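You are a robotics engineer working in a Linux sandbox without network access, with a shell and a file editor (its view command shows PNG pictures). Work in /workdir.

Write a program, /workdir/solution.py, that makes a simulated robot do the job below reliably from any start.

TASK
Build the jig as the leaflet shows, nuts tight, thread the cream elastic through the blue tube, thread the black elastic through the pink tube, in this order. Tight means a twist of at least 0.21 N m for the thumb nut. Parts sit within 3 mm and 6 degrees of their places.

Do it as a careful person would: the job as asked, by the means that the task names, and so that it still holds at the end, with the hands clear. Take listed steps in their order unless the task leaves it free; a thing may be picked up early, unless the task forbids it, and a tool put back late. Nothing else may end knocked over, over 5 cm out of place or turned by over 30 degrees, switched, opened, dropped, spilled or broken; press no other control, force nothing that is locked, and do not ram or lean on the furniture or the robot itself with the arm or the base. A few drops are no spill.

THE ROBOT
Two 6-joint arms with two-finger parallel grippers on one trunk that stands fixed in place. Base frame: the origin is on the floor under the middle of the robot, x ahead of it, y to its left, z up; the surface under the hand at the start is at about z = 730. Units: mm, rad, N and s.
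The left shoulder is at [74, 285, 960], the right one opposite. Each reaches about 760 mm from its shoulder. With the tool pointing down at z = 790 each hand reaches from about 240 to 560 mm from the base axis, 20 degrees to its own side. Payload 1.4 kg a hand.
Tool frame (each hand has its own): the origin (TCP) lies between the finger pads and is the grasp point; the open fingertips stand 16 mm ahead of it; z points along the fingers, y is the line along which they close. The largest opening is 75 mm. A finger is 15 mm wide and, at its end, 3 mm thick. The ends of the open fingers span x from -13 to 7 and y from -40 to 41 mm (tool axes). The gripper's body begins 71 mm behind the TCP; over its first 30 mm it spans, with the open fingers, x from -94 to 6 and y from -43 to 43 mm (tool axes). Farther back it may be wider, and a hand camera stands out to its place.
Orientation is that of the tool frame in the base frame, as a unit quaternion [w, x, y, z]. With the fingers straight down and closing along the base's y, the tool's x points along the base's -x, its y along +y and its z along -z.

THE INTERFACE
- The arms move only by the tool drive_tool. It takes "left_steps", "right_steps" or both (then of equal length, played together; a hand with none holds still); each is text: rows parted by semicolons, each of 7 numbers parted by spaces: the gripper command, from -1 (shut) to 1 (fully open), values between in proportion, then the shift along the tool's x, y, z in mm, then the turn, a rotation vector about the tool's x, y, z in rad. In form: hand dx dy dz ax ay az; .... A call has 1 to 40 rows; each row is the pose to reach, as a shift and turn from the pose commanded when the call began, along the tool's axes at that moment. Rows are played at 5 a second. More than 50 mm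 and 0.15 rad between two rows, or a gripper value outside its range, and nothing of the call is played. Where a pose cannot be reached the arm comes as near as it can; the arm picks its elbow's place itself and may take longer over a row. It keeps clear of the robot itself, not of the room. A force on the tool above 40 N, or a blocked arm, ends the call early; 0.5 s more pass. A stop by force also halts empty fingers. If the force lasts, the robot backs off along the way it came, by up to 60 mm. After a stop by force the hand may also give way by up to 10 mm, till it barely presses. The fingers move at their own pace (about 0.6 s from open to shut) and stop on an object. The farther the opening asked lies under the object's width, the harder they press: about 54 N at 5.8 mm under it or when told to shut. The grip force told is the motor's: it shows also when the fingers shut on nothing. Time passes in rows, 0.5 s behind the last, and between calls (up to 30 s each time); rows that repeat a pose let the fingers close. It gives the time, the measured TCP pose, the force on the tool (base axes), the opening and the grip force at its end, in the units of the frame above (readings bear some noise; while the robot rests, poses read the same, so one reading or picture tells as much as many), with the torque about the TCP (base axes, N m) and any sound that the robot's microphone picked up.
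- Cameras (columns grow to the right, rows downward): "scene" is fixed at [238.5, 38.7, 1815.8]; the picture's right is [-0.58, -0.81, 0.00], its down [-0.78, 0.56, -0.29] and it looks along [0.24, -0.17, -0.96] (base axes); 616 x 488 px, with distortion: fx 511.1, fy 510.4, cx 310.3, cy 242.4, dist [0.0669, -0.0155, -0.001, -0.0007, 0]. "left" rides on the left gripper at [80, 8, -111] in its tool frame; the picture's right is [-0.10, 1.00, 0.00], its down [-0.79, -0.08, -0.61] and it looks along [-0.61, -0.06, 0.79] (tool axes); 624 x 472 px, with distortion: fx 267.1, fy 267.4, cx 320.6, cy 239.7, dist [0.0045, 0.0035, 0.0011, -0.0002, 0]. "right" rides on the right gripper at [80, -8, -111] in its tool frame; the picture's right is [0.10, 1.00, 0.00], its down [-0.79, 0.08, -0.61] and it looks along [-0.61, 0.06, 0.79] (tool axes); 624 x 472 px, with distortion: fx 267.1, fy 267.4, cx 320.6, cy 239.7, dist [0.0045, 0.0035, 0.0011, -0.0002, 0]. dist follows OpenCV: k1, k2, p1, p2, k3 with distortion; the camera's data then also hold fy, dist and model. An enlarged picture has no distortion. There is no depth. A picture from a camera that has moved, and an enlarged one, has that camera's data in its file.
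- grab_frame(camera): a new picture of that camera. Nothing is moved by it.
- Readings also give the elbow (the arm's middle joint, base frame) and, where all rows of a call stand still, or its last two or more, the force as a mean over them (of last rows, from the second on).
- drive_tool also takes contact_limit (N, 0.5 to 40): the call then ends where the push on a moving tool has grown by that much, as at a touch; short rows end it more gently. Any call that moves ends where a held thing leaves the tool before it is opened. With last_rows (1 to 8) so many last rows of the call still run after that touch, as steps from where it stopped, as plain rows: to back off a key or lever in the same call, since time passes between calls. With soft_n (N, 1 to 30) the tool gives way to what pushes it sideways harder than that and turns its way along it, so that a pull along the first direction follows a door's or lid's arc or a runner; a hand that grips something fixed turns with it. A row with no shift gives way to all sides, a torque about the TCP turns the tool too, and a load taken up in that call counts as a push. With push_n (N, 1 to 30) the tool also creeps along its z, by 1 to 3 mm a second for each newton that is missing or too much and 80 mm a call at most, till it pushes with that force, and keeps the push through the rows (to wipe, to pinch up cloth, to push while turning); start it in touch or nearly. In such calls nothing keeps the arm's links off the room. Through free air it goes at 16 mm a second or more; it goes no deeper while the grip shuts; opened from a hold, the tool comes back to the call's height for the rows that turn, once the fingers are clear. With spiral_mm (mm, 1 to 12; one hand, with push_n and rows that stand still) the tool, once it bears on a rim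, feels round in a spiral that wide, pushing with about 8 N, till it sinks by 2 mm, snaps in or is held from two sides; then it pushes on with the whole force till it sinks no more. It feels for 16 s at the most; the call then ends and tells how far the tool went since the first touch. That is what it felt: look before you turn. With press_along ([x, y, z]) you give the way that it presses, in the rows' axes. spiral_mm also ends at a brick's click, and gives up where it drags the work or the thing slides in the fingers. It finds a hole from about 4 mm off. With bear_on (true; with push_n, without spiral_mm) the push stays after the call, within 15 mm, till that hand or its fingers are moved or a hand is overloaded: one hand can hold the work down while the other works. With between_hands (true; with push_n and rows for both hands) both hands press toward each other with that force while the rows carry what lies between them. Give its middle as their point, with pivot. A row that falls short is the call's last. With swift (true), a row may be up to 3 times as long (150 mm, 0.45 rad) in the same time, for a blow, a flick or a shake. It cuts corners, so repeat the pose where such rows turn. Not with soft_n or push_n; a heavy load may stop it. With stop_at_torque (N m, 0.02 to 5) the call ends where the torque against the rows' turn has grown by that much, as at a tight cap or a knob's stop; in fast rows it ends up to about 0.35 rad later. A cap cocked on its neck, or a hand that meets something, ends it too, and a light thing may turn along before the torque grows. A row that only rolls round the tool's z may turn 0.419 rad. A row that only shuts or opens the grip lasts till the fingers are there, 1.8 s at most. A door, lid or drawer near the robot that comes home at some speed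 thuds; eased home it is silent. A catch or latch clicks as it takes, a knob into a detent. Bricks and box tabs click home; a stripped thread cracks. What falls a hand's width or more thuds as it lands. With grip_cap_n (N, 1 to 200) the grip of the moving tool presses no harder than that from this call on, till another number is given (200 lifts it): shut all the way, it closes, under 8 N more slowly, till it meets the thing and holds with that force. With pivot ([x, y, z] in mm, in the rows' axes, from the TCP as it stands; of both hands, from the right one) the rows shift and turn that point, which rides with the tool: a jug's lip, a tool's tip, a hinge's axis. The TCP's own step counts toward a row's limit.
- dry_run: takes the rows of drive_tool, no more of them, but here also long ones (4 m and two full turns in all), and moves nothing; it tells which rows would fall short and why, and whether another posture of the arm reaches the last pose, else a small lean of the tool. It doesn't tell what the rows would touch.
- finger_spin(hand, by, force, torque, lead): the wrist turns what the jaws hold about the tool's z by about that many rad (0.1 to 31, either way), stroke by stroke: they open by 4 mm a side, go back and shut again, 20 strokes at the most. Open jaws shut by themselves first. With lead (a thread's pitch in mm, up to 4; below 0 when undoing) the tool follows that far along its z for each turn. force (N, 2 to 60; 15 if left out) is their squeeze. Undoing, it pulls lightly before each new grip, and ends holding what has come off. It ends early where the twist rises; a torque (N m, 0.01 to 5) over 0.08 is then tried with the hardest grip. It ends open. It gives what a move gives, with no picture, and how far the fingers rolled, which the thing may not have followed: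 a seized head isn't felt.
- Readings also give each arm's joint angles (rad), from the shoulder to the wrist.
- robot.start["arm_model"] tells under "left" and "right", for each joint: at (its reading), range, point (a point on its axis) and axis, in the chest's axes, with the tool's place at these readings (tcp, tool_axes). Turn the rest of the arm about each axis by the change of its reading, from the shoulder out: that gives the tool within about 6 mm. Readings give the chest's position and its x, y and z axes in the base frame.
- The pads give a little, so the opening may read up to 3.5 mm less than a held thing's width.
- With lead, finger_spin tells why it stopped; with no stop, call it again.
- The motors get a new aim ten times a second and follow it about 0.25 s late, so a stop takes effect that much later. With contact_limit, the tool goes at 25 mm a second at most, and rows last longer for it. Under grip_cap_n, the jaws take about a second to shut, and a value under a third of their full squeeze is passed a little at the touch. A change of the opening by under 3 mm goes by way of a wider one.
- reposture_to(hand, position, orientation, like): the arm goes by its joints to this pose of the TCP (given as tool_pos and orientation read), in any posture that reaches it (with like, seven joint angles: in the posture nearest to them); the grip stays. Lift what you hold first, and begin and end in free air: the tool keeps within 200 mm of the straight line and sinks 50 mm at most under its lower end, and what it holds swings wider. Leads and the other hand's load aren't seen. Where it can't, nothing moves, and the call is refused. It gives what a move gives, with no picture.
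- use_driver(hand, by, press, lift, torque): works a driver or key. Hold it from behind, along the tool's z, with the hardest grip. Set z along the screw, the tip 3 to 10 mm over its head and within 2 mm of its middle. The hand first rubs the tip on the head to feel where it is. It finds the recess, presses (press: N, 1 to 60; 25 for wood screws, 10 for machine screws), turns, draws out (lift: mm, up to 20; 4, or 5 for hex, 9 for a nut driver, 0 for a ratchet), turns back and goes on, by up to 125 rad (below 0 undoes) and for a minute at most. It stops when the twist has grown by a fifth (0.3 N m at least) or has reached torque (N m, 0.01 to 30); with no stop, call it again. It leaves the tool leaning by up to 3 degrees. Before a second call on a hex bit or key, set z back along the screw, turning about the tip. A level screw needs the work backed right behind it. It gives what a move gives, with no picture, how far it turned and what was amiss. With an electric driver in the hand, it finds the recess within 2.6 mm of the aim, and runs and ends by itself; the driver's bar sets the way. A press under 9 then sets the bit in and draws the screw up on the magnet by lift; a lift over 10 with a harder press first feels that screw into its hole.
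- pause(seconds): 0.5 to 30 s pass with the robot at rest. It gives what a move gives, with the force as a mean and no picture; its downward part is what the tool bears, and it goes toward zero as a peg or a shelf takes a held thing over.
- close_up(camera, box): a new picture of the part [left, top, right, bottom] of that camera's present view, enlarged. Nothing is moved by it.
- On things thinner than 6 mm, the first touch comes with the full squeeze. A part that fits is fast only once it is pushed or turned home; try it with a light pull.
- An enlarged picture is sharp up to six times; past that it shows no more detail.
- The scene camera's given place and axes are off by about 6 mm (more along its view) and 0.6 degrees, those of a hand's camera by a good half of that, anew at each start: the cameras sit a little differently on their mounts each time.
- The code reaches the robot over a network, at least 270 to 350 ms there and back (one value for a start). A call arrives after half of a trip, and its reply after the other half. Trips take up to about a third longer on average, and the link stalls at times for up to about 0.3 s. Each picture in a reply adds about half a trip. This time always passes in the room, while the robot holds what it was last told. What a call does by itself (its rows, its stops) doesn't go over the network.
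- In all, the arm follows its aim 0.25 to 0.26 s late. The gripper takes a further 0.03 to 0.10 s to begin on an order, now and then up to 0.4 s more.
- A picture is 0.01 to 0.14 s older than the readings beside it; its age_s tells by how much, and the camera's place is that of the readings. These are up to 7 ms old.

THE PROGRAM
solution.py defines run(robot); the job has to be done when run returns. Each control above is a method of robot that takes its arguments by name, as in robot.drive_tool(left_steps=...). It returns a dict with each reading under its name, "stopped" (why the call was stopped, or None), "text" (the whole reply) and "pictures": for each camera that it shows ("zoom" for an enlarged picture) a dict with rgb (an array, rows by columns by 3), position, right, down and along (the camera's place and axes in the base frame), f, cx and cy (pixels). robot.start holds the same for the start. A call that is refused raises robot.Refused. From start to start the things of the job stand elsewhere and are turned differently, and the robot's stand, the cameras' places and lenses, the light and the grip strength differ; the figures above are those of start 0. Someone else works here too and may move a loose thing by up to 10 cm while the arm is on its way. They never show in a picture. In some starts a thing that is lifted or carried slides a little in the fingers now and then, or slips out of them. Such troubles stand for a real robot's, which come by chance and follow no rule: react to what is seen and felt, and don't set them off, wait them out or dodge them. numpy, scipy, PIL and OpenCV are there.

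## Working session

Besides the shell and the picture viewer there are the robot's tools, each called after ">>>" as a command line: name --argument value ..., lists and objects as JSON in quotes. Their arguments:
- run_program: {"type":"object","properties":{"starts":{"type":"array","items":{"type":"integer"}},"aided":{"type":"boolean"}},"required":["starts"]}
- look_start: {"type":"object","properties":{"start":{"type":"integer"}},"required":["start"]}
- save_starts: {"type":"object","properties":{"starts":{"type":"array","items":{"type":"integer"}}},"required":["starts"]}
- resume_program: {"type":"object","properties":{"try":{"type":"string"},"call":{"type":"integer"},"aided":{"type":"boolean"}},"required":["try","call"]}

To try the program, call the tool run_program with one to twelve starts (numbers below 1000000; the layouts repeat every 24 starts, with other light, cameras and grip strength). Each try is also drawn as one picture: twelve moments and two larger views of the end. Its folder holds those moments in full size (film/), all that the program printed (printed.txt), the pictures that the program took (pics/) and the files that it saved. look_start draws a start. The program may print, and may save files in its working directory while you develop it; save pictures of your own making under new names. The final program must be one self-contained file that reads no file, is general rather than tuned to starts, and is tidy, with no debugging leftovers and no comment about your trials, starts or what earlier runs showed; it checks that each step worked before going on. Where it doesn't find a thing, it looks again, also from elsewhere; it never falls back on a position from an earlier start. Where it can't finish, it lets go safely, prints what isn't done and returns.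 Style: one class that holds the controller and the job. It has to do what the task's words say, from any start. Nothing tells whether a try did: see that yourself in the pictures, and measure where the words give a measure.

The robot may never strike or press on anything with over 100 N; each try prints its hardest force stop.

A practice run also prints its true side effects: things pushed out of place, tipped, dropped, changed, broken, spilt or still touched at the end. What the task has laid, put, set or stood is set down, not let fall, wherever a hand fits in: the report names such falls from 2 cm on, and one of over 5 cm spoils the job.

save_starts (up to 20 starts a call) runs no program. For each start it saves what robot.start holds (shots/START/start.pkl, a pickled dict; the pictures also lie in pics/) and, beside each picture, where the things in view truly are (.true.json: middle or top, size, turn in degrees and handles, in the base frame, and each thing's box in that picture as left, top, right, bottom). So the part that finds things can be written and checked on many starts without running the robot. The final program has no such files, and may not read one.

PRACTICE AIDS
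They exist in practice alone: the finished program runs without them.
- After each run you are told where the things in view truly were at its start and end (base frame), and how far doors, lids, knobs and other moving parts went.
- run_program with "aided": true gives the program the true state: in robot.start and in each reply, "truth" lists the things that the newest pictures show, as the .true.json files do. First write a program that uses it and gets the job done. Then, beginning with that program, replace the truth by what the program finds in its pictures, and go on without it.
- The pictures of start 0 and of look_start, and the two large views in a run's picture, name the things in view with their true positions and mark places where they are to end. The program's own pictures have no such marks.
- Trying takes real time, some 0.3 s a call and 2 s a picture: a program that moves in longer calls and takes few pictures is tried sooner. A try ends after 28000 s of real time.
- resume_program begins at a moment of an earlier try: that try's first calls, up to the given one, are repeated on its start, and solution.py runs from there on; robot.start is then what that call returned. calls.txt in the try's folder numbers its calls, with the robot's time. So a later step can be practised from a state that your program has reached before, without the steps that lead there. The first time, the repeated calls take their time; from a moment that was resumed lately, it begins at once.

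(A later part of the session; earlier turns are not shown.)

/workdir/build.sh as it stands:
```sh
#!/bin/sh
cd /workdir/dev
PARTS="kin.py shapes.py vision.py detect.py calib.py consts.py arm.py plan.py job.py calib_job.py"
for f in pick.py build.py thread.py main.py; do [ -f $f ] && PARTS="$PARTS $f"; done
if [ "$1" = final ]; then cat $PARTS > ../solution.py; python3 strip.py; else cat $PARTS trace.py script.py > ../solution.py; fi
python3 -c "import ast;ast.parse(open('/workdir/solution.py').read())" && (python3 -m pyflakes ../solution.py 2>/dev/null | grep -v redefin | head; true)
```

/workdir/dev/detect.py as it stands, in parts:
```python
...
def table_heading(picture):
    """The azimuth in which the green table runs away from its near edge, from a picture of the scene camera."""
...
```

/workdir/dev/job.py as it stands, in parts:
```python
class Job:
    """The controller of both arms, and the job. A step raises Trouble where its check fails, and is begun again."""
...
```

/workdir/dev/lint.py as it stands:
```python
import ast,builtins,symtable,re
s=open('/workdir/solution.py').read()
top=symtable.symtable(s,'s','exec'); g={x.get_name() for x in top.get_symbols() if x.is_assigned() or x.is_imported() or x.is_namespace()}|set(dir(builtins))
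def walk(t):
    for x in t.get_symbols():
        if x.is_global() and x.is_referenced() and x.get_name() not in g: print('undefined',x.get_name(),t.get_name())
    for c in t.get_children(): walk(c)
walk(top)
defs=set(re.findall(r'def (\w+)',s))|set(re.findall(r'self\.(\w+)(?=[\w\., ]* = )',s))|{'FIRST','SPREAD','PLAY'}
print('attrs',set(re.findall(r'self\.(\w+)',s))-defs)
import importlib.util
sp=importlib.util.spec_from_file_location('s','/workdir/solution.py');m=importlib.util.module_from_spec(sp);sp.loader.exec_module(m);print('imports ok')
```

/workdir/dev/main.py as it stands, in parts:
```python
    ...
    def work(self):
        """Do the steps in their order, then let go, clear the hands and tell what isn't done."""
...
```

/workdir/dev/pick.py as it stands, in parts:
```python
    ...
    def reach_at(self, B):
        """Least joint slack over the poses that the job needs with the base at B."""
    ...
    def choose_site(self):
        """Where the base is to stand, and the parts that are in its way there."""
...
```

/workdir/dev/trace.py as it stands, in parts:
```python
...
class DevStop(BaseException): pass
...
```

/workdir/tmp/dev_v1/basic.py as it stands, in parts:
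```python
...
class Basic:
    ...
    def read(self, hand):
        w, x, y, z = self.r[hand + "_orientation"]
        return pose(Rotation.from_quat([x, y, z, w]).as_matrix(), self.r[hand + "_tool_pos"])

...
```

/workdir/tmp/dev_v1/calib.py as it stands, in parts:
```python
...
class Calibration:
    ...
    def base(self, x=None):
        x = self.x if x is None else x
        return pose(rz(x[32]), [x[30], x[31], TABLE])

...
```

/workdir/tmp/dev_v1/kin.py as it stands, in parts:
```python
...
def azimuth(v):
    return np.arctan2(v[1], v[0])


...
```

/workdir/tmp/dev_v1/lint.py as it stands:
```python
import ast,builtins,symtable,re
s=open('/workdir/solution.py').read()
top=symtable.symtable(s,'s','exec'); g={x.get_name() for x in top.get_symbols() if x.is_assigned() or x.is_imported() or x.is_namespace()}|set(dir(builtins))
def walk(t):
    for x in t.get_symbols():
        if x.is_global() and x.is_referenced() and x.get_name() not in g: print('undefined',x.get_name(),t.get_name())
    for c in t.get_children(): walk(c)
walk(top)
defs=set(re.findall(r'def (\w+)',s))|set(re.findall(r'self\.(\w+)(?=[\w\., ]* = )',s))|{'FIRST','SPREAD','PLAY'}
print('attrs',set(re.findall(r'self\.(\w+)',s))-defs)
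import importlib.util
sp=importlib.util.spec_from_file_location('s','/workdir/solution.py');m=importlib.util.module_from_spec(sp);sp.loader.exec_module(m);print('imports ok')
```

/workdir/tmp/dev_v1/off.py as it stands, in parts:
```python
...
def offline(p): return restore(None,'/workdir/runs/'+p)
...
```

```bash
cd /workdir/dev; cat thread.py; sed -n 1,31p detect.py
```

```text
    # ------------------------------------------------------------ taking a bodkin

    def spot_bodkin(self, hand, kind, area):
        """Look that area of the table over for a bodkin. Gives it as a part, roughly placed."""
        for attempt in range(3):
            views, found = self.scan(hand, area, *SCAN_SHIFTS[attempt]), []
            for view in views:
                spots = view.on_level(np.argwhere(view.own >= 0)[:, ::-1], TABLE + 5).reshape(*view.own.shape, 3)
                region = view.within(spots, (220, 720), (-670, 370))
                streak = find_streak(view, kind, region, view.cam[2, 3] - TABLE + 30)
                if streak is not None:
                    tip, rear = sorted(view.on_level(streak[0], TABLE + 5), key=lambda p: p @ self.frame[:3, 1])
                    T = pose(rz(azimuth(tip - rear)), (tip + rear) / 2)
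                    found.append((abs(np.linalg.norm(tip - rear) - 150), T))
            short, T = min(found, key=lambda f: f[0], default=(np.inf, None))
            if short < (25, 60, 110)[attempt]:
                self.parts = [p for p in self.parts if p.kind != kind] + [Part(kind, T)]
                self.map_table(views, area)
                return self.parts[-1]
        raise Trouble("the " + NAMES[kind] + " wasn't found")

    def blank_nuts(self, view, frame):
        for nut in self.of_kind("nut"):
            view.own |= view.silhouette(nut.shape, inv(frame) @ nut.T, 4)

    def streak_of(self, view, part, T, leeway, frame=np.eye(4)):
        """The bodkin's streak near T, in a view that is posed in that frame."""
        if part.kind == "yellow":
            self.blank_nuts(view, frame)
        depths = apply(inv(view.cam) @ T, [[75, 0, 0], [-75, 0, 0]])[:, 2]
        return find_streak(view, part.kind, view.silhouette(part.shape, T, leeway), np.maximum(depths, 80))

    def measure_bodkin(self, hand, part):
        """Fix a lying bodkin's pose from aside and from above. Gives the last view, or None."""
        sightings, ahead, others = [], 0.5, self.things(part)
        for steep in (0.7, 1.35):
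            sides = [azimuth(part.T[:3, 0]) + s * np.pi / 2 for s in (-1, 1)]
            toward = min(sides, key=lambda a: heading(a) @ heading(bearing(hand, part.T[:3, 3])[0]))
            self.viewpoint(hand, part.T[:3, 3], 230, toward, steep)
            view = self.look(hand, apply(part.T, part.shape.corners), 45)
            streak = self.streak_of(view, part, part.T, 45)
            if streak is None:
                return None
            sightings.append((view, streak[0]))
            part.T, misfit = fit_bodkin(sightings, part.T, [30, 30, 8, 0.1, 0.4], 0, others, 1.5)
            ahead += tip_ahead(view, part.kind, part.T, streak)
            say("bodkin", part.T, np.degrees([azimuth(part.T[:3, 0]), part.T[2, 0]]), "misfit", misfit, "slimmer", ahead)
        low = -75 * np.sign(part.T[2, 0])
        heights = apply(part.T, [[low, 0, 0], [-low, 0, 0]])[:, 2] - TABLE
        if heights[0] < 8.5:
            flat = heights[1] < 10.5
            T = pose(rz(azimuth(part.T[:3, 0])), part.T[:3, 3]) if flat else part.T
            T = moved(T, (TABLE + 2.5 - apply(T, [low, 0, 0])[2]) * UP)
            part.T = fit_bodkin(sightings, T, [30, 30, 0.01, 1e-4 if flat else 0.1, 0.4], low, others, 1.5)[0]
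        if ahead < 0:
            part.T = part.T @ pose(rz(np.pi))
        return view if misfit < 4 else None

    def bodkin_grasp(self, hand, part, view, places, tilts, turns=(0.0,)):
        """The best way to pinch the bodkin with the fingertips' corners, at one of these places along it and
        with the camera toward its rear, turned by one of turns: tool pose and opening, or None."""
        T, points, ranked = part.T, self.obstacles(hand, part), []
        pitch, wood, bare = np.arcsin(T[2, 0]), view.colour("wood"), view.colour("table")
        for place, place_cost in places:
            touch = apply(T, [place, 0, 0])
            touch[2] = max(TABLE - 1.5, touch[2] - 8.5)
            for turn in turns:
                skew = abs(wrap(turn, np.pi))
                for opening in np.array([26, 17]) + 25 * skew:
                    for tilt in tilts:
                        R = hand_frame(azimuth(T[:3, 0]) + np.pi + turn,
                                       np.clip(tilt - pitch * np.cos(turn), -0.85, 0.3))
                        G = pose(R, touch - R @ [7 * (tilt < -0.1), 0, 16])
                        reach = min(self.slack(hand, moved(G, z * UP)) for z in (0, 45))
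                        if reach < 0.06:
                            continue
                        feet = np.array([touch + x * heading(azimuth(R[:, 0])) + s * y * R[:, 1]
                                         for x in np.arange(-13, 12, 3.0) for s in (-1, 1)
                                         for y in np.arange(opening / 2 - 2, opening / 2 + 9, 2.0)])
                        uv = view.project(np.column_stack([feet[:, :2], np.full(len(feet), TABLE + 8)]))
                        blocked = (view.at(wood, uv) > 0.5).mean() * (touch[2] < TABLE + 14)
                        cost = place_cost + 100 * blocked + 12 * (view.at(bare, uv) < 0.3).mean() + 4 * skew
                        if blocked < 0.05:
                            ranked.append((cost + (opening < 20) - 10 * min(reach, 0.25), G, opening))
        for _, G, opening in sorted(ranked, key=lambda r: r[0]):
            if min(self.clearance(hand, moved(G, z * UP), points, opening, TABLE - 20) for z in (0, 20, 40)) > 4:
                return G, opening
        return None

    def pinch(self, hand, part, grasp):
        """Take the bodkin up, once a look from over the grasp shows it still there. Out of a pipe it is drawn back."""
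        G, self.opening[hand] = grasp
        before = part.T
        self.travel(hand, moved(G, 42 * UP), hold=3)
        view = self.look(hand, apply(part.T, part.shape.corners), 15)
        streak = self.streak_of(view, part, part.T, 14)
        if streak is None:
            return False
        part.T, misfit = fit_bodkin([(view, streak[0])], part.T, [3, 6, 0.5, 0.002, 0.05], -75, self.things(part), 1.5)
        say("pinch", untwist(inv(before) @ part.T) * [1, 1, 1, 57, 57, 57], "misfit", misfit)
        if misfit > 5 or gap(before, part.T)[0] > 12:
            return False
        G = pose(G[:3, :3], np.r_[apply(part.T @ inv(before), G[:3, 3])[:2], G[2, 3]])
        tips = [apply(inv(self.lane(y)) @ part.T, [75, 0, 0]) for y in (-LANE_Y, LANE_Y)]
        depth = max(tip[0] + 58 if np.hypot(*tip[1:]) < 18 else 0 for tip in tips)
        return self.close_on(hand, part, G, -depth * part.T[:3, 0] if depth > 0 else 30 * UP)

    def handy_spot(self, hand, part):
        """A bare spot near by for the held bodkin, turned as far as may be to how the left hand takes it. Or None."""
        points, ranked = self.obstacles(hand), []
        low = apply(inv(self.in_hand[hand]), [0, 0, 16])[2]
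        for x in range(300, 680, 20):
            for y in range(-40, 220, 20):
                spot = apply(self.frame, [x, y, TABLE + max(2.5, -low)])
                for yaw in np.radians(np.arange(-180, 180, 20)) if 290 < spot[0] < 530 else ():
                    T = pose(rz(yaw), spot)
                    line = apply(T, [(s, 0, 0) for s in range(-90, 80, 15)])
                    room, askew = min(self.room_at(line).min(), 30), max(abs(wrap(yaw + np.radians(70))) - 0.55, 0)
                    if room >= 15:
                        cost = 0.1 * gap(T, part.T)[0] + 10 * gap(T, part.T)[1] - room
                        cost += 15 * sum(gap(T, earlier)[0] < 40 for earlier in self.laid)
                        if askew:
                            cost += 40 + 30 * askew + 0.3 * max(bearing(hand, T[:3, 3])[1] - 420, 0)
                        ranked.append((cost, askew, T, line))
        for _, askew, T, line in sorted(ranked, key=lambda r: r[0]):
            G, again = T @ inv(self.in_hand[hand]), T @ pose(hand_frame(np.pi, -0.75), [-70, 0, 15])
            if (min(self.slack(hand, G), self.slack(hand, moved(G, 40 * UP))) > 0.06
                    and (askew or self.slack(hand, again) > 0.25) and self.spare(line, part).min() > 25
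                    and self.clearance(hand, G, points, 30, TABLE - 20) > 8):
                self.laid.append(T)
                return T
        return None

    def take_bodkin(self, kind, tilt):
        """Take the bodkin by its rear end with the left hand, so that it lies level when the hand has that tilt."""
        hand = "left"
        if self.held[hand]:
            self.put_down(hand)
        part = (self.of_kind(kind) or [None])[0]
        for _ in range(10):
            part = part or self.spot_bodkin(hand, kind, "bodkins")
            view = self.measure_bodkin(hand, part)
            if view is None:
                part = None
                continue
            grasp = self.bodkin_grasp(hand, part, view, [(-63, 0), (-66, 1), (-60, 1)], [tilt], (0, -0.15, 0.15))
            if grasp is not None:
                if self.pinch(hand, part, grasp):
                    return part
                continue
            turns = [a + b for a in (0, np.pi) for b in (0, -0.3, 0.3, -0.6, 0.6, -0.9, 0.9)]
            grasp = self.bodkin_grasp(hand, part, view, [(x, abs(x + 20) / 40) for x in range(-65, 56, 15)],
                                      [0, -0.3, -0.6, -0.85], turns)
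            if grasp is None:
                if not self.rake(hand, part):
                    raise Trouble("the " + NAMES[kind] + " can't be reached")
                part = None
            elif self.pinch(hand, part, grasp):
                self.put_down(hand)
        raise Trouble("the " + NAMES[kind] + " couldn't be taken up")

    # ------------------------------------------------------------ threading

    def lane(self, y):
        """The middle of a pipe, with x along it the way that the bodkin goes."""
        B = self.cal.base()
        return B @ pose(rz(exit_side(B)), [0, y, AXIS_Z])

    def lane_view(self, hand, y, points, steep=None):
        """That camera's view of the jig and these points, posed in the lane's axes by the base itself.
        Without steep, from where the hand is."""
        L = self.lane(y)
        points = np.vstack([apply(self.cal.base(), SHAPES["base"].corners), apply(L, points)])
        if steep is not None:
            along, across = apply(inv(L), points)[:, 0], apply(inv(L), self.cal.base()[:3, 3])[1]
            target = apply(L, [(along.min() + along.max()) / 2, across, -15])
            toward = azimuth(self.cal.base()[:3, 0]) + robot_side(self.cal.base())
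            self.viewpoint(hand, target, max(250, np.ptp(along)), toward, steep)
        view = self.look(hand, points, 22)
        base = self.base_in(view, 0.3)
        if base is None:
            self.look_at_base(hand)
            raise Trouble("the jig wasn't seen where it had been")
        view.cam = inv(base @ inv(self.cal.base()) @ self.lane(y)) @ view.cam
        return view

    def watch_bodkin(self, hand, part, y, guess, spread, steeps, ends):
        """The bodkin's pose in the lane's axes, by its tip or by both ends, or None where it isn't seen."""
        jig = [(self.jig(), inv(self.lane(y)) @ self.cal.base())]
        shown = [[85, 0, 0], [-85 if ends > 1 or guess[0, 3] > 0 else -15, 0, 0]]
        sightings = []
        for steep in steeps:
            view = self.lane_view(hand, y, apply(guess, shown), steep)
            ahead = guess @ pose(None, [40 * (0 < guess[0, 3] < 60), 0, 0])
            streak = self.streak_of(view, part, ahead, 4 * spread[1] + 4, self.lane(y))
            if streak is None:
                return None
            sightings.append((view, streak[0]))
        T, misfit = fit_bodkin(sightings, guess, spread, 60, jig, 0.5, ends)
        say("watch", apply(T, [75, 0, 0]), np.degrees([azimuth(T[:3, 0]), T[2, 0]]), "was", apply(guess, [75, 0, 0]), "misfit", misfit)
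        return T if misfit < 3 else None

    def aim_bodkin(self, part, y):
        """Bring the held bodkin onto the pipe's axis, its tip just short of the mouth, guided by the right camera."""
        hand = "left"
        self.travel(hand, self.lane(y) @ pose(None, [-150, 0, 8]) @ inv(self.in_hand[hand]))
        wanted, spread, steeps = pose(None, [-130, 0, 0]), [8, 6, 8, 0.08, 0.04], (1.3, 0.55)
        for _ in range(5):
            self.check_hold(hand)
            guess = inv(self.lane(y)) @ self.tool(hand) @ self.in_hand[hand]
            seen = self.watch_bodkin("right", part, y, guess, spread, steeps, 1)
            if seen is None and len(steeps) > 1:
                break
            if seen is not None:
                self.in_hand[hand] = inv(self.tool(hand)) @ self.lane(y) @ seen
                off = np.linalg.norm(apply(seen, [[75, 0, 0], [0, 0, 0]])[:, 1:], axis=1)
                if off[0] < 3 and off[1] < 4:
                    return
            if seen is None or len(steeps) == 1 and gap(seen, guess)[0] > 4:
                spread, steeps = [8, 6, 8, 0.08, 0.04], (1.3, 0.55)
                continue
            G = self.lane(y) @ wanted @ inv(self.in_hand[hand])
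            self.line(hand, G, step=10, hold=3)
            axis, point = self.lane(y)[:3, 0], apply(self.in_hand[hand], [50, 0, 0])
            self.settle(hand, G, point=point, weights=np.eye(3) - 0.8 * np.outer(axis, axis))
            spread, steeps = [3, 2, 3, 0.03, 0.01], (None,)
        raise Trouble("the " + NAMES[part.kind] + " couldn't be aimed at the pipe")

    def push_bodkin(self, y):
        """Push the aimed bodkin along the pipe. Where it catches, it is drawn back: False."""
        hand = "left"
        L, points = self.lane(y), self.obstacles(hand)
        start = (inv(L) @ self.tool(hand) @ self.in_hand[hand])[0, 3]
        way = [L @ pose(None, [x, 0, -1.5]) @ inv(self.in_hand[hand]) for x in np.arange(start, 12, 2.0)]
        way = [G for G in way if hand_distance(apply(inv(G), points), self.width(hand)).min() > 2]
        first = [way[1], way[1]]
        for leg in np.array_split(way, 5):
            done, first = self.follow(hand, first + list(leg[::-4][::-1]), hold=3), []
            self.check_hold(hand)
            short = (leg[-1][:3, 3] - self.tool(hand)[:3, 3]) @ L[:3, 0]
            say("pushed", inv(L) @ self.tool(hand) @ self.in_hand[hand], "short", short, np.array(self.reply["left_contact_force"]))
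            if not done or short > 9:
                self.line(hand, moved(way[0], -15 * L[:3, 0]))
                return False
        return True

    def feed(self, kind, y):
        """Push the bodkin into the pipe with the left hand till its tip stands out at the far end."""
        hand = "left"
        self.park("right")
        tilt = max((-0.68, -0.62, -0.74, -0.8), key=lambda t: min(
            0.25, *(self.slack(hand, self.lane(y) @ pose(hand_frame(np.pi, t), [x, 0, 10])) for x in (-225, -60))))
        part = self.take_bodkin(kind, tilt)
        for _ in range(3):
            self.aim_bodkin(part, y)
            self.park("right", 0.1, 290, 960)
            if self.push_bodkin(y):
                self.nod(hand, 4)
                self.let_go(hand, 22, 45 * UP - 45 * self.lane(y)[:3, 0])
                return self.fed.add(kind)
        raise Trouble("the " + NAMES[kind] + " didn't go into the pipe")

    def drawing_grasps(self, hand, part, y):
        """Ways to take a bodkin that stands out of the pipe at y; it costs where a pull would end short."""
        seen, grasps = inv(self.lane(y)) @ part.T, []
        along = self.lane(y) if seen[0, 3] < 80 else part.T
        for farther in (0, 3, 6, 9, 20):
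            place = max(57 - seen[0, 3], -20 if self.pull == LONG_PULL else -55) + farther
            for tilt in (0.1, 0, -0.1, -0.2, -0.35, -0.5) if place < 60 or not farther else ():
                R = hand_frame(azimuth(-along[:3, 0]), tilt - np.arcsin(along[2, 0]))
                G = pose(R, apply(part.T, [place, 0, 0]) - R @ [0, 0, 9])
                G = moved(G, max(TABLE + 15 - G[2, 3], 0) * UP)
                way = self.pull_way(hand, y, seen, inv(G) @ part.T)
                if len(way) > 2:
                    grasps.append((G, 23, 10 * abs(tilt) + 0.5 * farther + 0.3 * (DRAWN - way[-1][0, 3])))
        return grasps

    def pull_way(self, hand, y, seen, grip):
        """The bodkin's poses in the lane's axes, out of the pipe and down on the table, as far as the arm reaches."""
        low = max(-apply(inv(grip), [0, 0, 16])[2], 0)
        way = [pose(None, [x, 0, -3]) for x in np.arange(seen[0, 3] + 8, 135, 14.0)]
        way += straight(way[-1] if way else seen, pose(None, [DRAWN, 0, low - AXIS_Z]), 12)
        reached = [self.slack(hand, self.lane(y) @ moved(T, 8 * UP) @ inv(grip)) > 0.04 for T in way]
        return way if all(reached) else [T for T in way[:reached.index(False)] if T[0, 3] < 95]

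    def draw(self, part, y):
        """Take the bodkin where it stands out, draw the elastic through and lay the bodkin down."""
        hand = self.builder
        for steeps in ((1.2, 0.55), (1.2, 0.55), (1.2, 0.55), (1.35, 0.85)) * 2:
            guess = inv(self.lane(y)) @ part.T
            inside = guess[0, 3] < 40
            if inside:
                guess = pose(None, [guess[0, 3], 0, -7])
            spread = [20, 2, 1.5, 0.02, 0.02] if inside else [40, 10, 15, 0.25, 0.2]
            seen = self.watch_bodkin(hand, part, y, guess, spread, steeps, 1 if inside else 2)
            if inside and (seen is None or seen[0, 3] < -8):
                self.fed.remove(part.kind)
                raise Trouble("the " + NAMES[part.kind] + " doesn't stand out of the pipe")
            if seen is None:
                part = self.spot_bodkin(hand, part.kind, "kit")
                continue
            part.T = self.lane(y) @ seen
            if seen[0, 3] > DRAWN - 25:
                return
            choice = self.best_grasp(hand, self.drawing_grasps(hand, part, y), self.obstacles(hand, part), 60)
            if choice is None or choice[0] < 1:
                raise Trouble("the " + NAMES[part.kind] + " can't be reached")
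            _, G, self.opening[hand] = choice
            grip = inv(self.lane(y)) @ G
            self.travel(hand, moved(G, 60 * UP), hold=3)
            view = self.lane_view(hand, y, apply(seen, [[85, 0, 0]]))
            L = level(self.cal.camera(hand, view.joints) @ inv(view.cam), self.lane(y))
            part.T = L @ seen
            if self.close_on(hand, part, L @ grip, 2 * UP):
                way = self.pull_way(hand, y, seen, self.in_hand[hand])
                self.follow(hand, [L @ T @ inv(self.in_hand[hand]) for T in way], touching=True, hold=3)
                self.check_hold(hand)
                self.let_go(hand, 26, 60 * UP)
        raise Trouble("the " + NAMES[part.kind] + " couldn't be drawn through")

    def thread(self, y):
        """Thread the elastic that belongs there through the lane at y, and see that it hangs out of both ends."""
        hand, other, kind = self.builder, OTHER[self.builder], THREADS[y]
        if not self.calibrated[other]:
            self.park(hand)
            self.calibrate(other)
            if other == "left":
                self.find_tips(other)
        if kind not in self.fed:
            self.feed(kind, y)
        self.park(other)
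        self.draw(self.of_kind(kind)[0], y)
        mouths = [pose(rz(turn), 44 * heading(turn) - 2 * UP) for turn in (0, np.pi)]
        for steep in (1.3, 1.0, 0.7):
            view = self.lane_view(hand, y, [[-130, 0, -58], [130, 0, -58]], steep)
            self.blank_nuts(view, self.lane(y))
            say("strands", *[strand_across(view, kind, T, range(16, 46, 4), 0.65)[-3] for T in mouths])
            mouths = [T for T in mouths if strand_across(view, kind, T, range(16, 46, 4), 0.65)[-3] < 0.35]
            if not mouths:
                return
        raise Trouble("the elastic isn't seen at both ends of its pipe")


# ---------------------------------------------------------------- finding things

TIP = np.array([6.8, 1.5, 13.5])


def table_heading(picture):
    """The azimuth in which the green table runs away from its near edge, from a picture of the scene camera."""
    spots = np.stack(np.meshgrid(np.arange(-300, 1200, 5.0), np.arange(-1200, 1200, 5.0), [TABLE]), -1)[:, :, 0]
    near = apply(inv(camera_pose(picture)), spots)
    uv = picture["f"] * near[..., :2] / np.maximum(near[..., 2:], 1) + [picture["cx"], picture["cy"]]
    rgb = cv2.remap(cv2.blur(picture["rgb"], (3, 3)), uv.astype(np.float32), None, cv2.INTER_LINEAR)
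    log, lit = np.log(rgb + 10.0), rgb[..., 1] > 45
    tint = log[..., [0, 2]] - log[..., 1:2]
    green = lit & (tint.sum(2) < np.percentile(tint[lit].sum(1), 15))
    for _ in range(3):
        green = lit & (np.abs(tint - np.median(tint[green], 0)).max(2) < 0.06)
    _, label, stats, _ = cv2.connectedComponentsWithStats(
        cv2.morphologyEx(green.astype(np.uint8), cv2.MORPH_OPEN, np.ones((9, 9), np.uint8)))
    green = ((stats[label, 4] > 0.15 * stats[1:, 4].max()) & (label > 0)).astype(np.uint8)
    rim = green > cv2.erode(green, np.ones((3, 3), np.uint8))
    in_sight = cv2.erode(rgb.any(2).astype(np.uint8), np.ones((7, 7), np.uint8))[rim] > 0

    def on_edges(a):
        along = spots[rim] @ np.array([heading(a + k * np.pi / 2) for k in range(4)]).T
        return (along > np.percentile(along, 99.5, 0) - 10)[in_sight].sum()

    return max(azimuth(spots[green > 0].mean(0)) + np.radians(np.arange(6, 58)), key=on_edges)
```

```bash
cd /workdir; cat > tmp/h2.py <<'E'
exec(open('/workdir/dev/off.py').read())
P={}
for f in glob.glob('/workdir/runs/*/pics/000_scene.png')+glob.glob('/workdir/shots/*/pics/000_scene.png'):
    s=int(f.split('/')[-3].split('start')[-1].split('_')[0]); P[s]=f
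out=[]
for s,f in sorted(P.items(),key=lambda k:(k[0]%24,k[0])):
    p=json.load(open(f[:-4]+'.json')); p['rgb']=cv2.imread(f)[...,::-1].copy()
    t=time.time(); h=table_heading(p); out.append('%d:%.0f'%(s,np.degrees(h)))
print(' | '.join(out),time.time()-t)
E
python3 tmp/h2.py; cat dev/trace.py; cat dev/script.py
```

```text
0:1 | 48:1 | 1:0 | 49:2 | 2:-1 | 50:1 | 3:1 | 51:0 | 4:-1 | 52:0 | 5:0 | 53:2 | 6:-1 | 54:0 | 7:-0 | 55:1 | 8:-1 | 32:-0 | 9:0 | 57:2 | 10:1 | 58:0 | 11:0 | 59:-0 | 12:0 | 60:0 | 13:-0 | 61:-1 | 14:-0 | 62:0 | 15:45 | 39:44 | 63:44 | 87:45 | 16:-0 | 64:0 | 17:0 | 65:-1 | 18:0 | 66:-1 | 19:-0 | 67:1 | 20:-0 | 68:0 | 21:0 | 69:0 | 22:-0 | 70:0 | 23:-1 | 71:1 0.06266331672668457


# ================================================================ DEV ONLY
import weakref, gc, resource, pickle, sys, time, os, traceback, functools
np.set_printoptions(precision=1, suppress=True, linewidth=200)
DEV = dict(stack=[], depth=0, calls=0, views=[], clock=0.0, job=None)


def brief(v):
    if isinstance(v, np.ndarray) and v.shape == (4, 4):
        return "[%.1f %.1f %.1f|z %.2f %.2f %.2f]" % (*v[:3, 3], *v[:3, 2])
    if isinstance(v, Part): return v.kind + "@%.0f,%.0f" % tuple(v.T[:2, 3])
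    if isinstance(v, View): return "v%d" % v.n
    if isinstance(v, Fit): return "fit(%.2f n%d c%.2f %s)" % (v.score, v.count, v.cover, brief(v.T))
    if isinstance(v, (float, np.floating)): return "%.2f" % v
    if isinstance(v, np.ndarray): return str(v) if v.size <= 6 else "arr"
    if isinstance(v, (list, tuple)): return "(" + ",".join(brief(x) for x in v) + ")" if len(v) <= 4 else "list%d" % len(v)
    if callable(v): return "fn"
    return str(v)[:60]


def say(*a):
    print("%6.1f #%d" % (DEV["clock"], DEV["calls"]), " " * DEV["depth"], *[x if isinstance(x, str) else brief(x) for x in a])


class DevStop(BaseException): pass


class Spy:
    def __init__(self, robot):
        self.r, self.start, self.Refused = robot, robot.start, robot.Refused

    def __getattr__(self, name):
        def call(**kw):
            if DEV["clock"] > 2500: raise DevStop("dev time limit")
            r = getattr(self.r, name)(**kw)
            if name not in ("close_up", "grab_frame"):
                with open("calls.pkl", "ab") as f: pickle.dump((name, kw, {k: v for k, v in r.items() if k not in ("pictures", "truth")}, DEV["stack"][-1:]), f)
            DEV["calls"] += 1
            DEV["clock"] = r.get("clock", DEV["clock"])
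            if r.get("truth"): DEV["truth"] = r["truth"]
            odd = [l for l in r["text"].split("\n") if not l.startswith(("left_", "right_", "chest", "clock", "taken", "truth")) and "joints allow" not in l and "stops so far" not in l]
            if odd and name not in ("close_up", "dry_run"): say("  TEXT", name, " | ".join(odd)[:420])
            return r
        return call


QUIET = "pull_way drawing_grasps blank_nuts leeway bar_seat lane jig streak_of reading joints tool width play things obstacles clearance slack raised sweep route repose loads room_at spare check_hold follow resync grasps of_kind stranger held_at seated nod swing off_line nudge land persist attempt accept best_grasp reach_at on_table".split()


def traced(name, fn):
    @functools.wraps(fn)
    def inner(self, *a, **k):
        leaf = name in ("look", "line", "settle", "fingers", "base_in", "travel")
        t0 = time.process_time()
        if not leaf: say(name, *a)
        DEV["depth"] += 1
        DEV["stack"].append(name)
        try:
            r = fn(self, *a, **k)
        except Trouble as e:
            DEV["depth"] -= 1
            say("!!", name, str(e)); raise
        except Exception as e:
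            DEV["depth"] -= 1
            if not hasattr(e, "told"): e.told = 1; print("!! BUG", traceback.format_exc())
            raise
        finally:
            DEV["stack"].pop()
        DEV["depth"] -= 1
        if name == "look":
            r.n = DEV["count"] = DEV.get("count", -1) + 1; r.fits = []; DEV["views"].append(weakref.ref(r)); gc.collect(); r.call = DEV["calls"]; r.truth = DEV.get("truth"); r.width = self.width(a[0]); r.things = [(k, T.copy()) for sh, T in self.things() for k in SHAPES if SHAPES[k] is sh]
            say("look", a[0], r, "zoom %.1f" % (r.f / 267), "cpu %.1f" % (time.process_time() - t0))
        elif name in ("line", "travel", "settle"):
            now = self.tool(a[0])
            say(name, a[0], a[1], "off", now[:3, 3] - a[1][:3, 3], "%.1fdeg" % np.degrees(gap(now, a[1])[1]), "F", np.array(self.reply[a[0] + "_contact_force"]), "w", self.width(a[0]), "->", r, *(["cpu %.1f" % (time.process_time() - t0)] if name == "travel" else []))
        elif name == "base_in":
            say(name, *a, "->", None if r is None else untwist(inv(self.cal.base()) @ r) * [1, 1, 1, 57, 57, 57], a[0].fits[-1][2] if a[0].fits else None, "cpu %.1f" % (time.process_time() - t0))
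        elif leaf or r is not None:
            say(name, *(a if leaf else ()), "->", r)
        if name in CHECKPOINTS: checkpoint(self, name)
        return r
    return inner


CHECKPOINTS = ("survey", "set_base_right", "lay_tube", "slide_pipe", "fit_bar", "screw_nut", "thread")
_refine = refine


def refine(views, shape, T, *a, **k):
    f = _refine(views, shape, T, *a, **k)
    for v in views:
        if hasattr(v, "fits"): v.fits.append((([n for n in SHAPES if SHAPES[n] is shape] + ["base"])[0], inv(v.cam) @ f.T, f))
    return f


def checkpoint(job, name):
    state = {k: v for k, v in job.__dict__.items() if k not in ("robot", "reply") and not callable(v)}
    for p in job.parts: p.shape = None
    parts = list(job.parts)
    state["parts"] = [dict(p.__dict__) for p in parts]
    for p in job.parts: p.shape = SHAPES[p.kind]
    state["cal"] = job.cal.__dict__; state["held"] = {h: None for h in SIDE}
    state["reply"] = {k: v for k, v in job.reply.items() if k != "pictures"}
    pickle.dump(state, open("state_%d.pkl" % (DEV["calls"] + DEV.get("first", 0)), "wb"))
    say("CHECKPOINT", name, DEV["calls"] + DEV.get("first", 0), "MB", resource.getrusage(0).ru_maxrss // 1024)


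def restore(robot, path):
    job = Job.__new__(Job); state = pickle.load(open(path, "rb")); job.__dict__.update(state)
    job.__dict__.setdefault("calibrated", {"right": True, "left": False})
    job.robot = robot; job.cal = Calibration.__new__(Calibration); job.cal.__dict__.update(state["cal"])
    if len(job.cal.x) == 33:
        job.cal.x = np.r_[job.cal.x, 0, 0]; job.cal.P = np.pad(job.cal.P, (0, 2)); job.cal.P[33, 33] = job.cal.P[34, 34] = 25
        job.free = {"right": job.room > 0, "left": np.zeros(job.room.shape, bool)}; job.fixtures = {"right": job.fixtures, "left": np.zeros((0, 3))}; job.fed = set()
    job.parts = []; job.__dict__.setdefault("fed", set()); job.__dict__.setdefault("front_known", True); job.__dict__.setdefault("laid", []); job.__dict__.setdefault("rack", np.zeros(GRID.shape[:2], bool))
    for d in state["parts"]:
        p = Part(d["kind"], d["T"]); p.__dict__.update(d); p.shape = SHAPES[p.kind]; job.parts.append(p)
    if "frame" not in job.__dict__:
        job.frame, job.builder, job.pull = np.eye(4), "right", LONG_PULL
        job.free = {"kit": job.free["right"], "bodkins": job.free["left"]}; job.fixtures = {"kit": job.fixtures["right"], "bodkins": job.fixtures["left"]}
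    DEV["first"] = int(path.split("_")[-1][:-4])
    return job


def dump_view(v):
    if hasattr(v, "things"):
        os.makedirs("views", exist_ok=True)
        pickle.dump(dict(png=cv2.imencode(".png", v.rgb)[1], f=v.f, centre=v.centre, hand=v.hand, joints=v.joints, cam=getattr(v, "cam0", v.cam), mount=v.mount, table=v.table, frame=v.frame, width=v.width, truth=v.truth, things=v.things,
                         fits=[(k, T, f.score) for k, T, f in v.fits]), open("views/%d.pkl" % v.n, "wb"))


View.__del__ = dump_view


def dump():
    for v in DEV["views"]:
        if v() is not None and DEV.get("end"): dump_view(v())


for _n, _f in list(Job.__dict__.items()):
    if callable(_f) and not _n.startswith("_") and _n not in QUIET:
        setattr(Job, _n, traced(_n, _f))


def run(robot):
    sys.stdout = open("log.txt", "w", buffering=1)
    spy = Spy(robot)
    try:
        resumed = robot.start.get("clock", 1) > 0
        job = restore(spy, "/workdir/runs/" + RESUME) if resumed else Job(spy)
        DEV["job"] = job
        script(job, resumed)
    except BaseException:
        print(traceback.format_exc())
    DEV["end"] = True; dump()
    if DEV["job"]:
        j = DEV["job"]; say("END cpu %.0f" % time.process_time(), *j.parts[:4]); say(*j.parts[4:]); say("base", j.cal.base(), np.degrees(j.cal.x[32]), "x", np.degrees(j.cal.x[:6]), j.cal.x[9:12])

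RESUME = None


def lay_flat(job, kind):
    part = job.take(kind); hand = "right"
    R = facing(part.T, job.tool(hand), kind)
    rest = pose(hand_frame(0, np.pi / 2) if job.in_hand[hand][0, 2] > 0 else hand_frame(0, -np.pi / 2), [*part.T[:2, 3], TABLE + (13 if kind == "pipe" else 23)])
    if kind == "pipe": rest = pose(rest[:3, :3] @ ry(-0.12), rest[:3, 3] + 6 * UP)
    rest = job.free_spot(hand, part, rest)
    job.touch_down(hand, rest)
    job.let_go(hand, job.width(hand) + 14, 60 * UP)


def spoil(job, what):
    for w in what:
        try:
            if w == "nut":
                part = min(job.of_kind("nut"), key=lambda p: abs(bearing("right", p.T[:3, 3])[1] - 430))
                old = job.grasps
                job.grasps = lambda p, T, f: old(p, T @ pose(rx(np.pi)), f)
                try: ok = job.pick("right", part, True)
                finally: del job.grasps
                if ok: job.flip("right")
            elif w == "bar":
                job.take("bar"); job.tip_over("right")
            else:
                lay_flat(job, w)
        except Exception:
            print(traceback.format_exc()); job.attempt(job.free_hand, "right")
    job.attempt(job.recount)
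    say("SPOILED", *[(p.kind, p.T) for p in job.parts[:4]]); say(*[(p.kind, p.T) for p in job.parts[4:]])


def script(job, resumed):
    start = int(os.getcwd().split("start")[-1].split("_")[0])
    todo = [{50: ("nut", "bar"), 52: ("blue", "pipe"), 57: ("pink", "pipe", "nut", "bar"), 59: ("bar", "nut", "pipe", "blue")}.get(start)]
    lay = Job.lay_tube
    def lay_tube(self, y):
        if todo[0]: what, todo[0] = todo[0], None; spoil(self, what)
        lay(self, y)
    Job.lay_tube = lay_tube
    job.work()
```

```bash
cd /workdir; cat > tmp/c1.py <<'E'
exec(open('/workdir/dev/off.py').read())
for d in sorted(glob.glob('/workdir/runs/033_*')):
    st=sorted(glob.glob(d+'/state_*.pkl'),key=lambda s:int(s.split('_')[-1][:-4]))
    job=offline(st[0][14:]); j2=offline(st[1][14:])
    now=job.cal.base(); t=time.time()
    try:
        site,bl=job.choose_site()
    except Trouble as e:
        print(d[-12:],e); continue
    B=j2.cal.base()
    print(d[-12:],'now',now[:2,3].round(),round(np.degrees(azimuth(now[:3,0]))),'reach %.2f'%job.reach_at(now),'site',site[:2,3],round(np.degrees(azimuth(site[:3,0]))),'r %.2f'%job.reach_at(site),[p.kind for p in bl],'| v1 ended',B[:2,3].round(),round(np.degrees(azimuth(B[:3,0]))),'r %.2f'%j2.reach_at(B),'%.1fs'%(time.time()-t))
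E
python3 tmp/c1.py; cat tmp/f2.py; python3 - <<'E'
import json
for s in (15,):
    for t in json.load(open(f'/workdir/shots/{s}/pics/000_scene.true.json')) if isinstance(json.load(open(f'/workdir/shots/{s}/pics/000_scene.true.json')),list) else json.load(open(f'/workdir/shots/{s}/pics/000_scene.true.json'))['things']:
        print({k:v for k,v in t.items() if k!='box'})
E
```

```text
/033_start32 now [ 596. -129.] 77 reach -1.00 site [ 445. -110.] 96 r 0.26 ['blue'] | v1 ended [ 375. -187.] -74 r 0.24 4.9s
/033_start48 now [ 519. -174.] 30 reach -0.98 site [ 445. -110.] 96 r 0.23 [] | v1 ended [ 455. -116.] 96 r 0.20 4.9s
/033_start49 now [ 519. -146.] 83 reach -1.00 site [ 415. -170.] 88 r 0.31 [] | v1 ended [ 415. -174.] 85 r 0.10 1.1s
/033_start50 now [ 569. -139.] 12 reach -1.06 site [ 400. -185.] 88 r 0.34 ['pipe', 'bar'] | v1 ended [ 404. -180.] 85 r 0.22 7.8s
/033_start51 now [ 528. -150.] -91 reach -1.00 site [ 430. -140.] 96 r 0.29 ['blue'] | v1 ended [ 421. -141.] 98 r 0.28 10.3s
/033_start52 now [ 560. -179.] 75 reach -1.00 site [ 430. -125.] 96 r 0.26 ['nut'] | v1 ended [ 427. -108.] 98 r 0.25 6.9s
/033_start53 now [ 424. -222.] -75 reach 0.12 site [ 385. -170.] -76 r 0.20 [] | v1 ended [ 424. -221.] -75 r 0.12 4.1s
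/033_start54 now [ 511. -214.] -84 reach -1.00 site [ 400. -215.] -84 r 0.19 ['pipe'] | v1 ended [ 397. -215.] -81 r 0.23 4.1s
/033_start55 now [ 505. -164.] 8 reach -1.00 site [ 415. -170.] 88 r 0.31 ['blue'] | v1 ended [ 402. -171.] 98 r 0.30 6.1s
/033_start57 now [ 542. -178.] -89 reach -1.00 site [ 400. -215.] -84 r 0.19 ['pink', 'pipe', 'nut'] | v1 ended [ 433. -135.] 95 r 0.31 7.6s
/033_start58 now [ 545. -115.] 78 reach -0.01 site [ 430. -125.] 96 r 0.31 [] | v1 ended [ 433. -130.] 95 r 0.30 1.6s
/033_start59 now [ 505. -160.] 12 reach -1.08 site [ 400. -185.] 88 r 0.33 [] | v1 ended [ 425. -130.] 98 r 0.29 3.9s
__name__='x'
exec(open('/workdir/tmp/f1.py').read())
def why(h,T):
    q=inverse(h,T)
    if q is None: return 'far'
    v=np.r_[q-JOINT_LO,JOINT_HI-q,q[2]-FORE_BEND-.2,body_distance(h,T,apply(T,hand_corners(50)))/100]; i=v.argmin()
    return (['lo%d'%k for k in range(1,7)]+['hi%d'%k for k in range(1,7)]+['len','body'])[i]+' %.2f'%v[i]
for x,y,yaw in ((440,220,-70),(460,240,-68),(470,220,-72),(460,300,-60)):
    B=pose(rz(np.radians(yaw)),[x,y,TABLE]); d=heading(exit_side(B)); print(x,y,yaw)
    print('  pipe',[why('left',B@T) for yy in TUBES for T in pipe_poses(yy)[::2]])
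    print('  feed',[why('left',B@pose(hand_frame(azimuth(-d),-0.65),[0,yy,0]-xx*d+68*UP)) for yy in TUBES for xx in(50,190,228)])
    for t in(-.1,-.3,-.5): print('  draw',t,[why('left',B@pose(hand_frame(azimuth(-d),t),[0,yy,0]+xx*d+20*UP)) for yy in TUBES for xx in(120,160,200,235)])
{'name': 'jig base', 'centre': [493.0, 392.0, 782.0], 'size': [130.0, 160.0, 104.0], 'yaw': -24.0, 'tilt': 0, 'foot_top_z': [730.0, 834.0]}
{'name': 'bunched blue tube', 'centre': [521.0, 223.0, 754.0], 'size': [45.0, 45.0, 48.0], 'yaw': -97.0, 'tilt': 0, 'foot_top_z': [730.0, 778.0]}
{'name': 'guide pipe', 'centre': [679.0, 132.0, 774.0], 'size': [25.0, 25.0, 88.0], 'yaw': -159.0, 'tilt': 0, 'foot_top_z': [730.0, 818.0]}
{'name': 'clamp bar', 'centre': [771.0, 339.0, 736.0], 'size': [16.0, 125.0, 12.0], 'yaw': -151.0, 'tilt': 0, 'foot_top_z': [730.0, 742.0]}
{'name': 'bunched pink tube', 'centre': [435.0, 153.0, 754.0], 'size': [45.0, 45.0, 48.0], 'yaw': -162.0, 'tilt': 0, 'foot_top_z': [730.0, 778.0]}
{'name': 'guide pipe', 'centre': [513.0, -20.0, 774.0], 'size': [25.0, 25.0, 88.0], 'yaw': 16.0, 'tilt': 0, 'foot_top_z': [730.0, 818.0]}
{'name': 'clamp bar', 'centre': [590.0, 137.0, 736.0], 'size': [16.0, 125.0, 12.0], 'yaw': -52.0, 'tilt': 0, 'foot_top_z': [730.0, 742.0]}
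{'name': 'thumb nut', 'centre': [352.0, 325.0, 738.0], 'size': [30.0, 30.0, 16.0], 'yaw': -25.0, 'tilt': 0, 'foot_top_z': [730.0, 746.0]}
{'name': 'thumb nut', 'centre': [658.0, -15.0, 738.0], 'size': [30.0, 30.0, 16.0], 'yaw': -92.0, 'tilt': 0, 'foot_top_z': [730.0, 746.0]}
{'name': 'cream elastic', 'centre': [100.0, 535.0, 732.0], 'corners': [[143.0, 511.0, 731.0], [83.0, 580.0, 732.0], [65.0, 568.0, 731.0], [130.0, 477.0, 732.0]], 'top_z': 732.0}
{'name': 'blue tube', 'top': [521.0, 223.0, 754.0], 'size': [21.0, 21.0], 'yaw': -97.0}
{'name': 'black elastic', 'centre': [176.0, 556.0, 732.0], 'corners': [[181.0, 526.0, 732.0], [206.0, 582.0, 731.0], [165.0, 573.0, 732.0], [154.0, 538.0, 731.0]], 'top_z': 735.0}
{'name': 'pink tube', 'top': [435.0, 153.0, 754.0], 'size': [21.0, 21.0], 'yaw': -162.0}
{'name': 'kettle switch', 'centre': [308.0, -503.0, 898.0], 'handles': [[303.0, -501.0, 902.0]], 'moves': 'turns', 'axis': [-0.26, -0.97, 0.0], 'pivot': [346.0, -513.0, 898.0], 'now': 0.0, 'shut_open': [0.0, 14.0]}
{'name': 'kettle', 'centre': [394.0, -554.0, 974.0], 'size': [219.0, 156.0, 196.0], 'yaw': -135.0, 'tilt': 0, 'foot_top_z': [876.0, 1072.0], 'handles': [[327.0, -620.0, 989.0]]}
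{'name': 'kettle base', 'centre': [416.0, -532.0, 871.0], 'size': [179.0, 179.0, 23.0], 'yaw': -135.0, 'tilt': 0, 'foot_top_z': [860.0, 883.0]}
```

```bash
cd /workdir
cp dev/script.py dev/script_full.py
cat >> dev/script.py <<'E'


def script(job, resumed):
    def stop(self, y): raise DevStop("enough")
    Job.lay_tube = stop
    job.work()
E
./build.sh; python3 dev/lint.py | head
```

```text
attrs set()
imports ok
```

>>> run_program --starts '[15,39,63]' --aided true

```text
start 15: the program ran to its end; ended at 1164 s after 651 calls; force stops 0; side effects: none; picture: runs/036_start15/film.png
truly, at the start (base frame, mm): jig base middle [493.0, 392.0, 782.0], turned -24.0 degrees; bunched blue tube middle [521.0, 223.0, 754.0], turned -97.0 degrees; guide pipe middle [679.0, 132.0, 774.0], turned -159.0 degrees; clamp bar middle [771.0, 339.0, 736.0], turned -151.0 degrees; bunched pink tube middle [435.0, 153.0, 754.0], turned -162.0 degrees; guide pipe middle [513.0, -20.0, 774.0], turned 16.0 degrees; clamp bar middle [590.0, 137.0, 736.0], turned -52.0 degrees; thumb nut middle [352.0, 325.0, 738.0], turned -25.0 degrees; thumb nut middle [658.0, -15.0, 738.0], turned -92.0 degrees; cream elastic middle [100.0, 535.0, 732.0]; blue tube top [521.0, 223.0, 754.0], turned -97.0 degrees; black elastic middle [176.0, 556.0, 732.0]; pink tube top [435.0, 153.0, 754.0], turned -162.0 degrees; kettle switch middle [308.0, -503.0, 898.0], turned to 0.0 degrees (shut 0.0, open 14.0); kettle middle [394.0, -554.0, 974.0], turned -135.0 degrees; kettle base middle [416.0, -532.0, 871.0], turned -135.0 degrees
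truly, at the end (base frame, mm): jig base middle [427.0, 275.0, 782.0], turned -66.0 degrees; bunched blue tube middle [279.0, 201.0, 754.0], turned 149.0 degrees; guide pipe middle [679.0, 132.0, 774.0], turned -159.0 degrees; clamp bar middle [771.0, 339.0, 736.0], turned -151.0 degrees; bunched pink tube middle [435.0, 153.0, 754.0], turned -162.0 degrees; guide pipe middle [513.0, -20.0, 774.0], turned 16.0 degrees; clamp bar middle [590.0, 137.0, 736.0], turned -52.0 degrees; thumb nut middle [343.0, 137.0, 738.0], turned -41.0 degrees; thumb nut middle [658.0, -15.0, 738.0], turned -92.0 degrees; cream elastic middle [100.0, 535.0, 732.0]; blue tube top [279.0, 201.0, 754.0], turned 149.0 degrees; black elastic middle [176.0, 556.0, 732.0]; pink tube top [435.0, 153.0, 754.0], turned -162.0 degrees; bodkin middle [186.0, 428.0, 743.0], turned -42.0 degrees; bodkin middle [255.0, 510.0, 732.0], turned -13.0 degrees; kettle middle [394.0, -554.0, 974.0], turned -135.0 degrees
truly, parts that move: kettle switch turns from 0 (shut) to 14 (open) degrees: 0 at the start, 0 to 0 on the way, 0 at the end

start 39: the program ran to its end; ended at 178 s after 70 calls; force stops 0; side effects: none; picture: runs/036_start39/film.png
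truly, at the start (base frame, mm): jig base middle [493.0, 392.0, 782.0], turned -24.0 degrees; bunched blue tube middle [521.0, 223.0, 754.0], turned -97.0 degrees; guide pipe middle [679.0, 132.0, 774.0], turned -159.0 degrees; clamp bar middle [771.0, 339.0, 736.0], turned -151.0 degrees; bunched pink tube middle [435.0, 153.0, 754.0], turned -162.0 degrees; guide pipe middle [513.0, -20.0, 774.0], turned 16.0 degrees; clamp bar middle [590.0, 137.0, 736.0], turned -52.0 degrees; thumb nut middle [352.0, 325.0, 738.0], turned -25.0 degrees; thumb nut middle [658.0, -15.0, 738.0], turned -92.0 degrees; blue tube top [521.0, 223.0, 754.0], turned -97.0 degrees; black elastic middle [176.0, 556.0, 732.0]; pink tube top [435.0, 153.0, 754.0], turned -162.0 degrees; kettle switch middle [308.0, -503.0, 898.0], turned to 0.0 degrees (shut 0.0, open 14.0); kettle middle [394.0, -554.0, 974.0], turned -135.0 degrees; kettle base middle [416.0, -532.0, 871.0], turned -135.0 degrees; bodkin middle [186.0, 428.0, 743.0], turned -42.0 degrees
truly, at the end (base frame, mm): jig base middle [421.0, 275.0, 782.0], turned -65.0 degrees; bunched blue tube middle [284.0, 195.0, 754.0], turned 148.0 degrees; guide pipe middle [679.0, 132.0, 774.0], turned -159.0 degrees; clamp bar middle [771.0, 339.0, 736.0], turned -151.0 degrees; bunched pink tube middle [411.0, 108.0, 754.0], turned -131.0 degrees; guide pipe middle [513.0, -20.0, 774.0], turned 16.0 degrees; clamp bar middle [590.0, 137.0, 736.0], turned -52.0 degrees; thumb nut middle [353.0, 189.0, 738.0], turned -63.0 degrees; thumb nut middle [658.0, -15.0, 738.0], turned -92.0 degrees; blue tube top [284.0, 195.0, 754.0], turned 148.0 degrees; black elastic middle [176.0, 556.0, 732.0]; pink tube top [411.0, 108.0, 754.0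], turned -131.0 degrees; bodkin middle [186.0, 428.0, 743.0], turned -42.0 degrees; bodkin middle [255.0, 510.0, 732.0], turned -13.0 degrees; kettle middle [394.0, -554.0, 974.0], turned -135.0 degrees; kettle base middle [416.0, -532.0, 871.0], turned -135.0 degrees
truly, parts that move: kettle switch turns from 0 (shut) to 14 (open) degrees: 0 at the start, 0 to 0 on the way, 0 at the end

start 63: the program ran to its end; ended at 181 s after 72 calls; force stops 0; side effects: none; picture: runs/036_start63/film.png
truly, at the start (base frame, mm): jig base middle [493.0, 392.0, 782.0], turned -24.0 degrees; bunched blue tube middle [521.0, 223.0, 754.0], turned -97.0 degrees; guide pipe middle [679.0, 132.0, 774.0], turned -159.0 degrees; clamp bar middle [771.0, 339.0, 736.0], turned -151.0 degrees; bunched pink tube middle [435.0, 153.0, 754.0], turned -162.0 degrees; guide pipe middle [513.0, -20.0, 774.0], turned 16.0 degrees; clamp bar middle [590.0, 137.0, 736.0], turned -52.0 degrees; thumb nut middle [352.0, 325.0, 738.0], turned -25.0 degrees; thumb nut middle [658.0, -15.0, 738.0], turned -92.0 degrees; cream elastic middle [100.0, 535.0, 732.0]; blue tube top [521.0, 223.0, 754.0], turned -97.0 degrees; black elastic middle [176.0, 556.0, 732.0]; pink tube top [435.0, 153.0, 754.0], turned -162.0 degrees; kettle switch middle [308.0, -503.0, 898.0], turned to 0.0 degrees (shut 0.0, open 14.0); kettle middle [394.0, -554.0, 974.0], turned -135.0 degrees; kettle base middle [416.0, -532.0, 871.0], turned -135.0 degrees
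truly, at the end (base frame, mm): jig base middle [419.0, 278.0, 782.0], turned -65.0 degrees; bunched blue tube middle [282.0, 197.0, 754.0], turned 148.0 degrees; guide pipe middle [679.0, 132.0, 774.0], turned -159.0 degrees; clamp bar middle [771.0, 339.0, 736.0], turned -151.0 degrees; bunched pink tube middle [379.0, 100.0, 754.0], turned -135.0 degrees; guide pipe middle [513.0, -20.0, 774.0], turned 16.0 degrees; clamp bar middle [590.0, 137.0, 736.0], turned -52.0 degrees; thumb nut middle [334.0, 164.0, 738.0], turned -94.0 degrees; thumb nut middle [658.0, -15.0, 738.0], turned -92.0 degrees; cream elastic middle [100.0, 535.0, 732.0]; blue tube top [282.0, 197.0, 754.0], turned 148.0 degrees; black elastic middle [176.0, 556.0, 732.0]; pink tube top [379.0, 100.0, 754.0], turned -135.0 degrees; bodkin middle [186.0, 428.0, 743.0], turned -42.0 degrees; bodkin middle [255.0, 510.0, 732.0], turned -13.0 degrees; kettle middle [394.0, -554.0, 974.0], turned -135.0 degrees
truly, parts that move: kettle switch turns from 0 (shut) to 14 (open) degrees: 0 at the start, 0 to 0 on the way, 0 at the end
```

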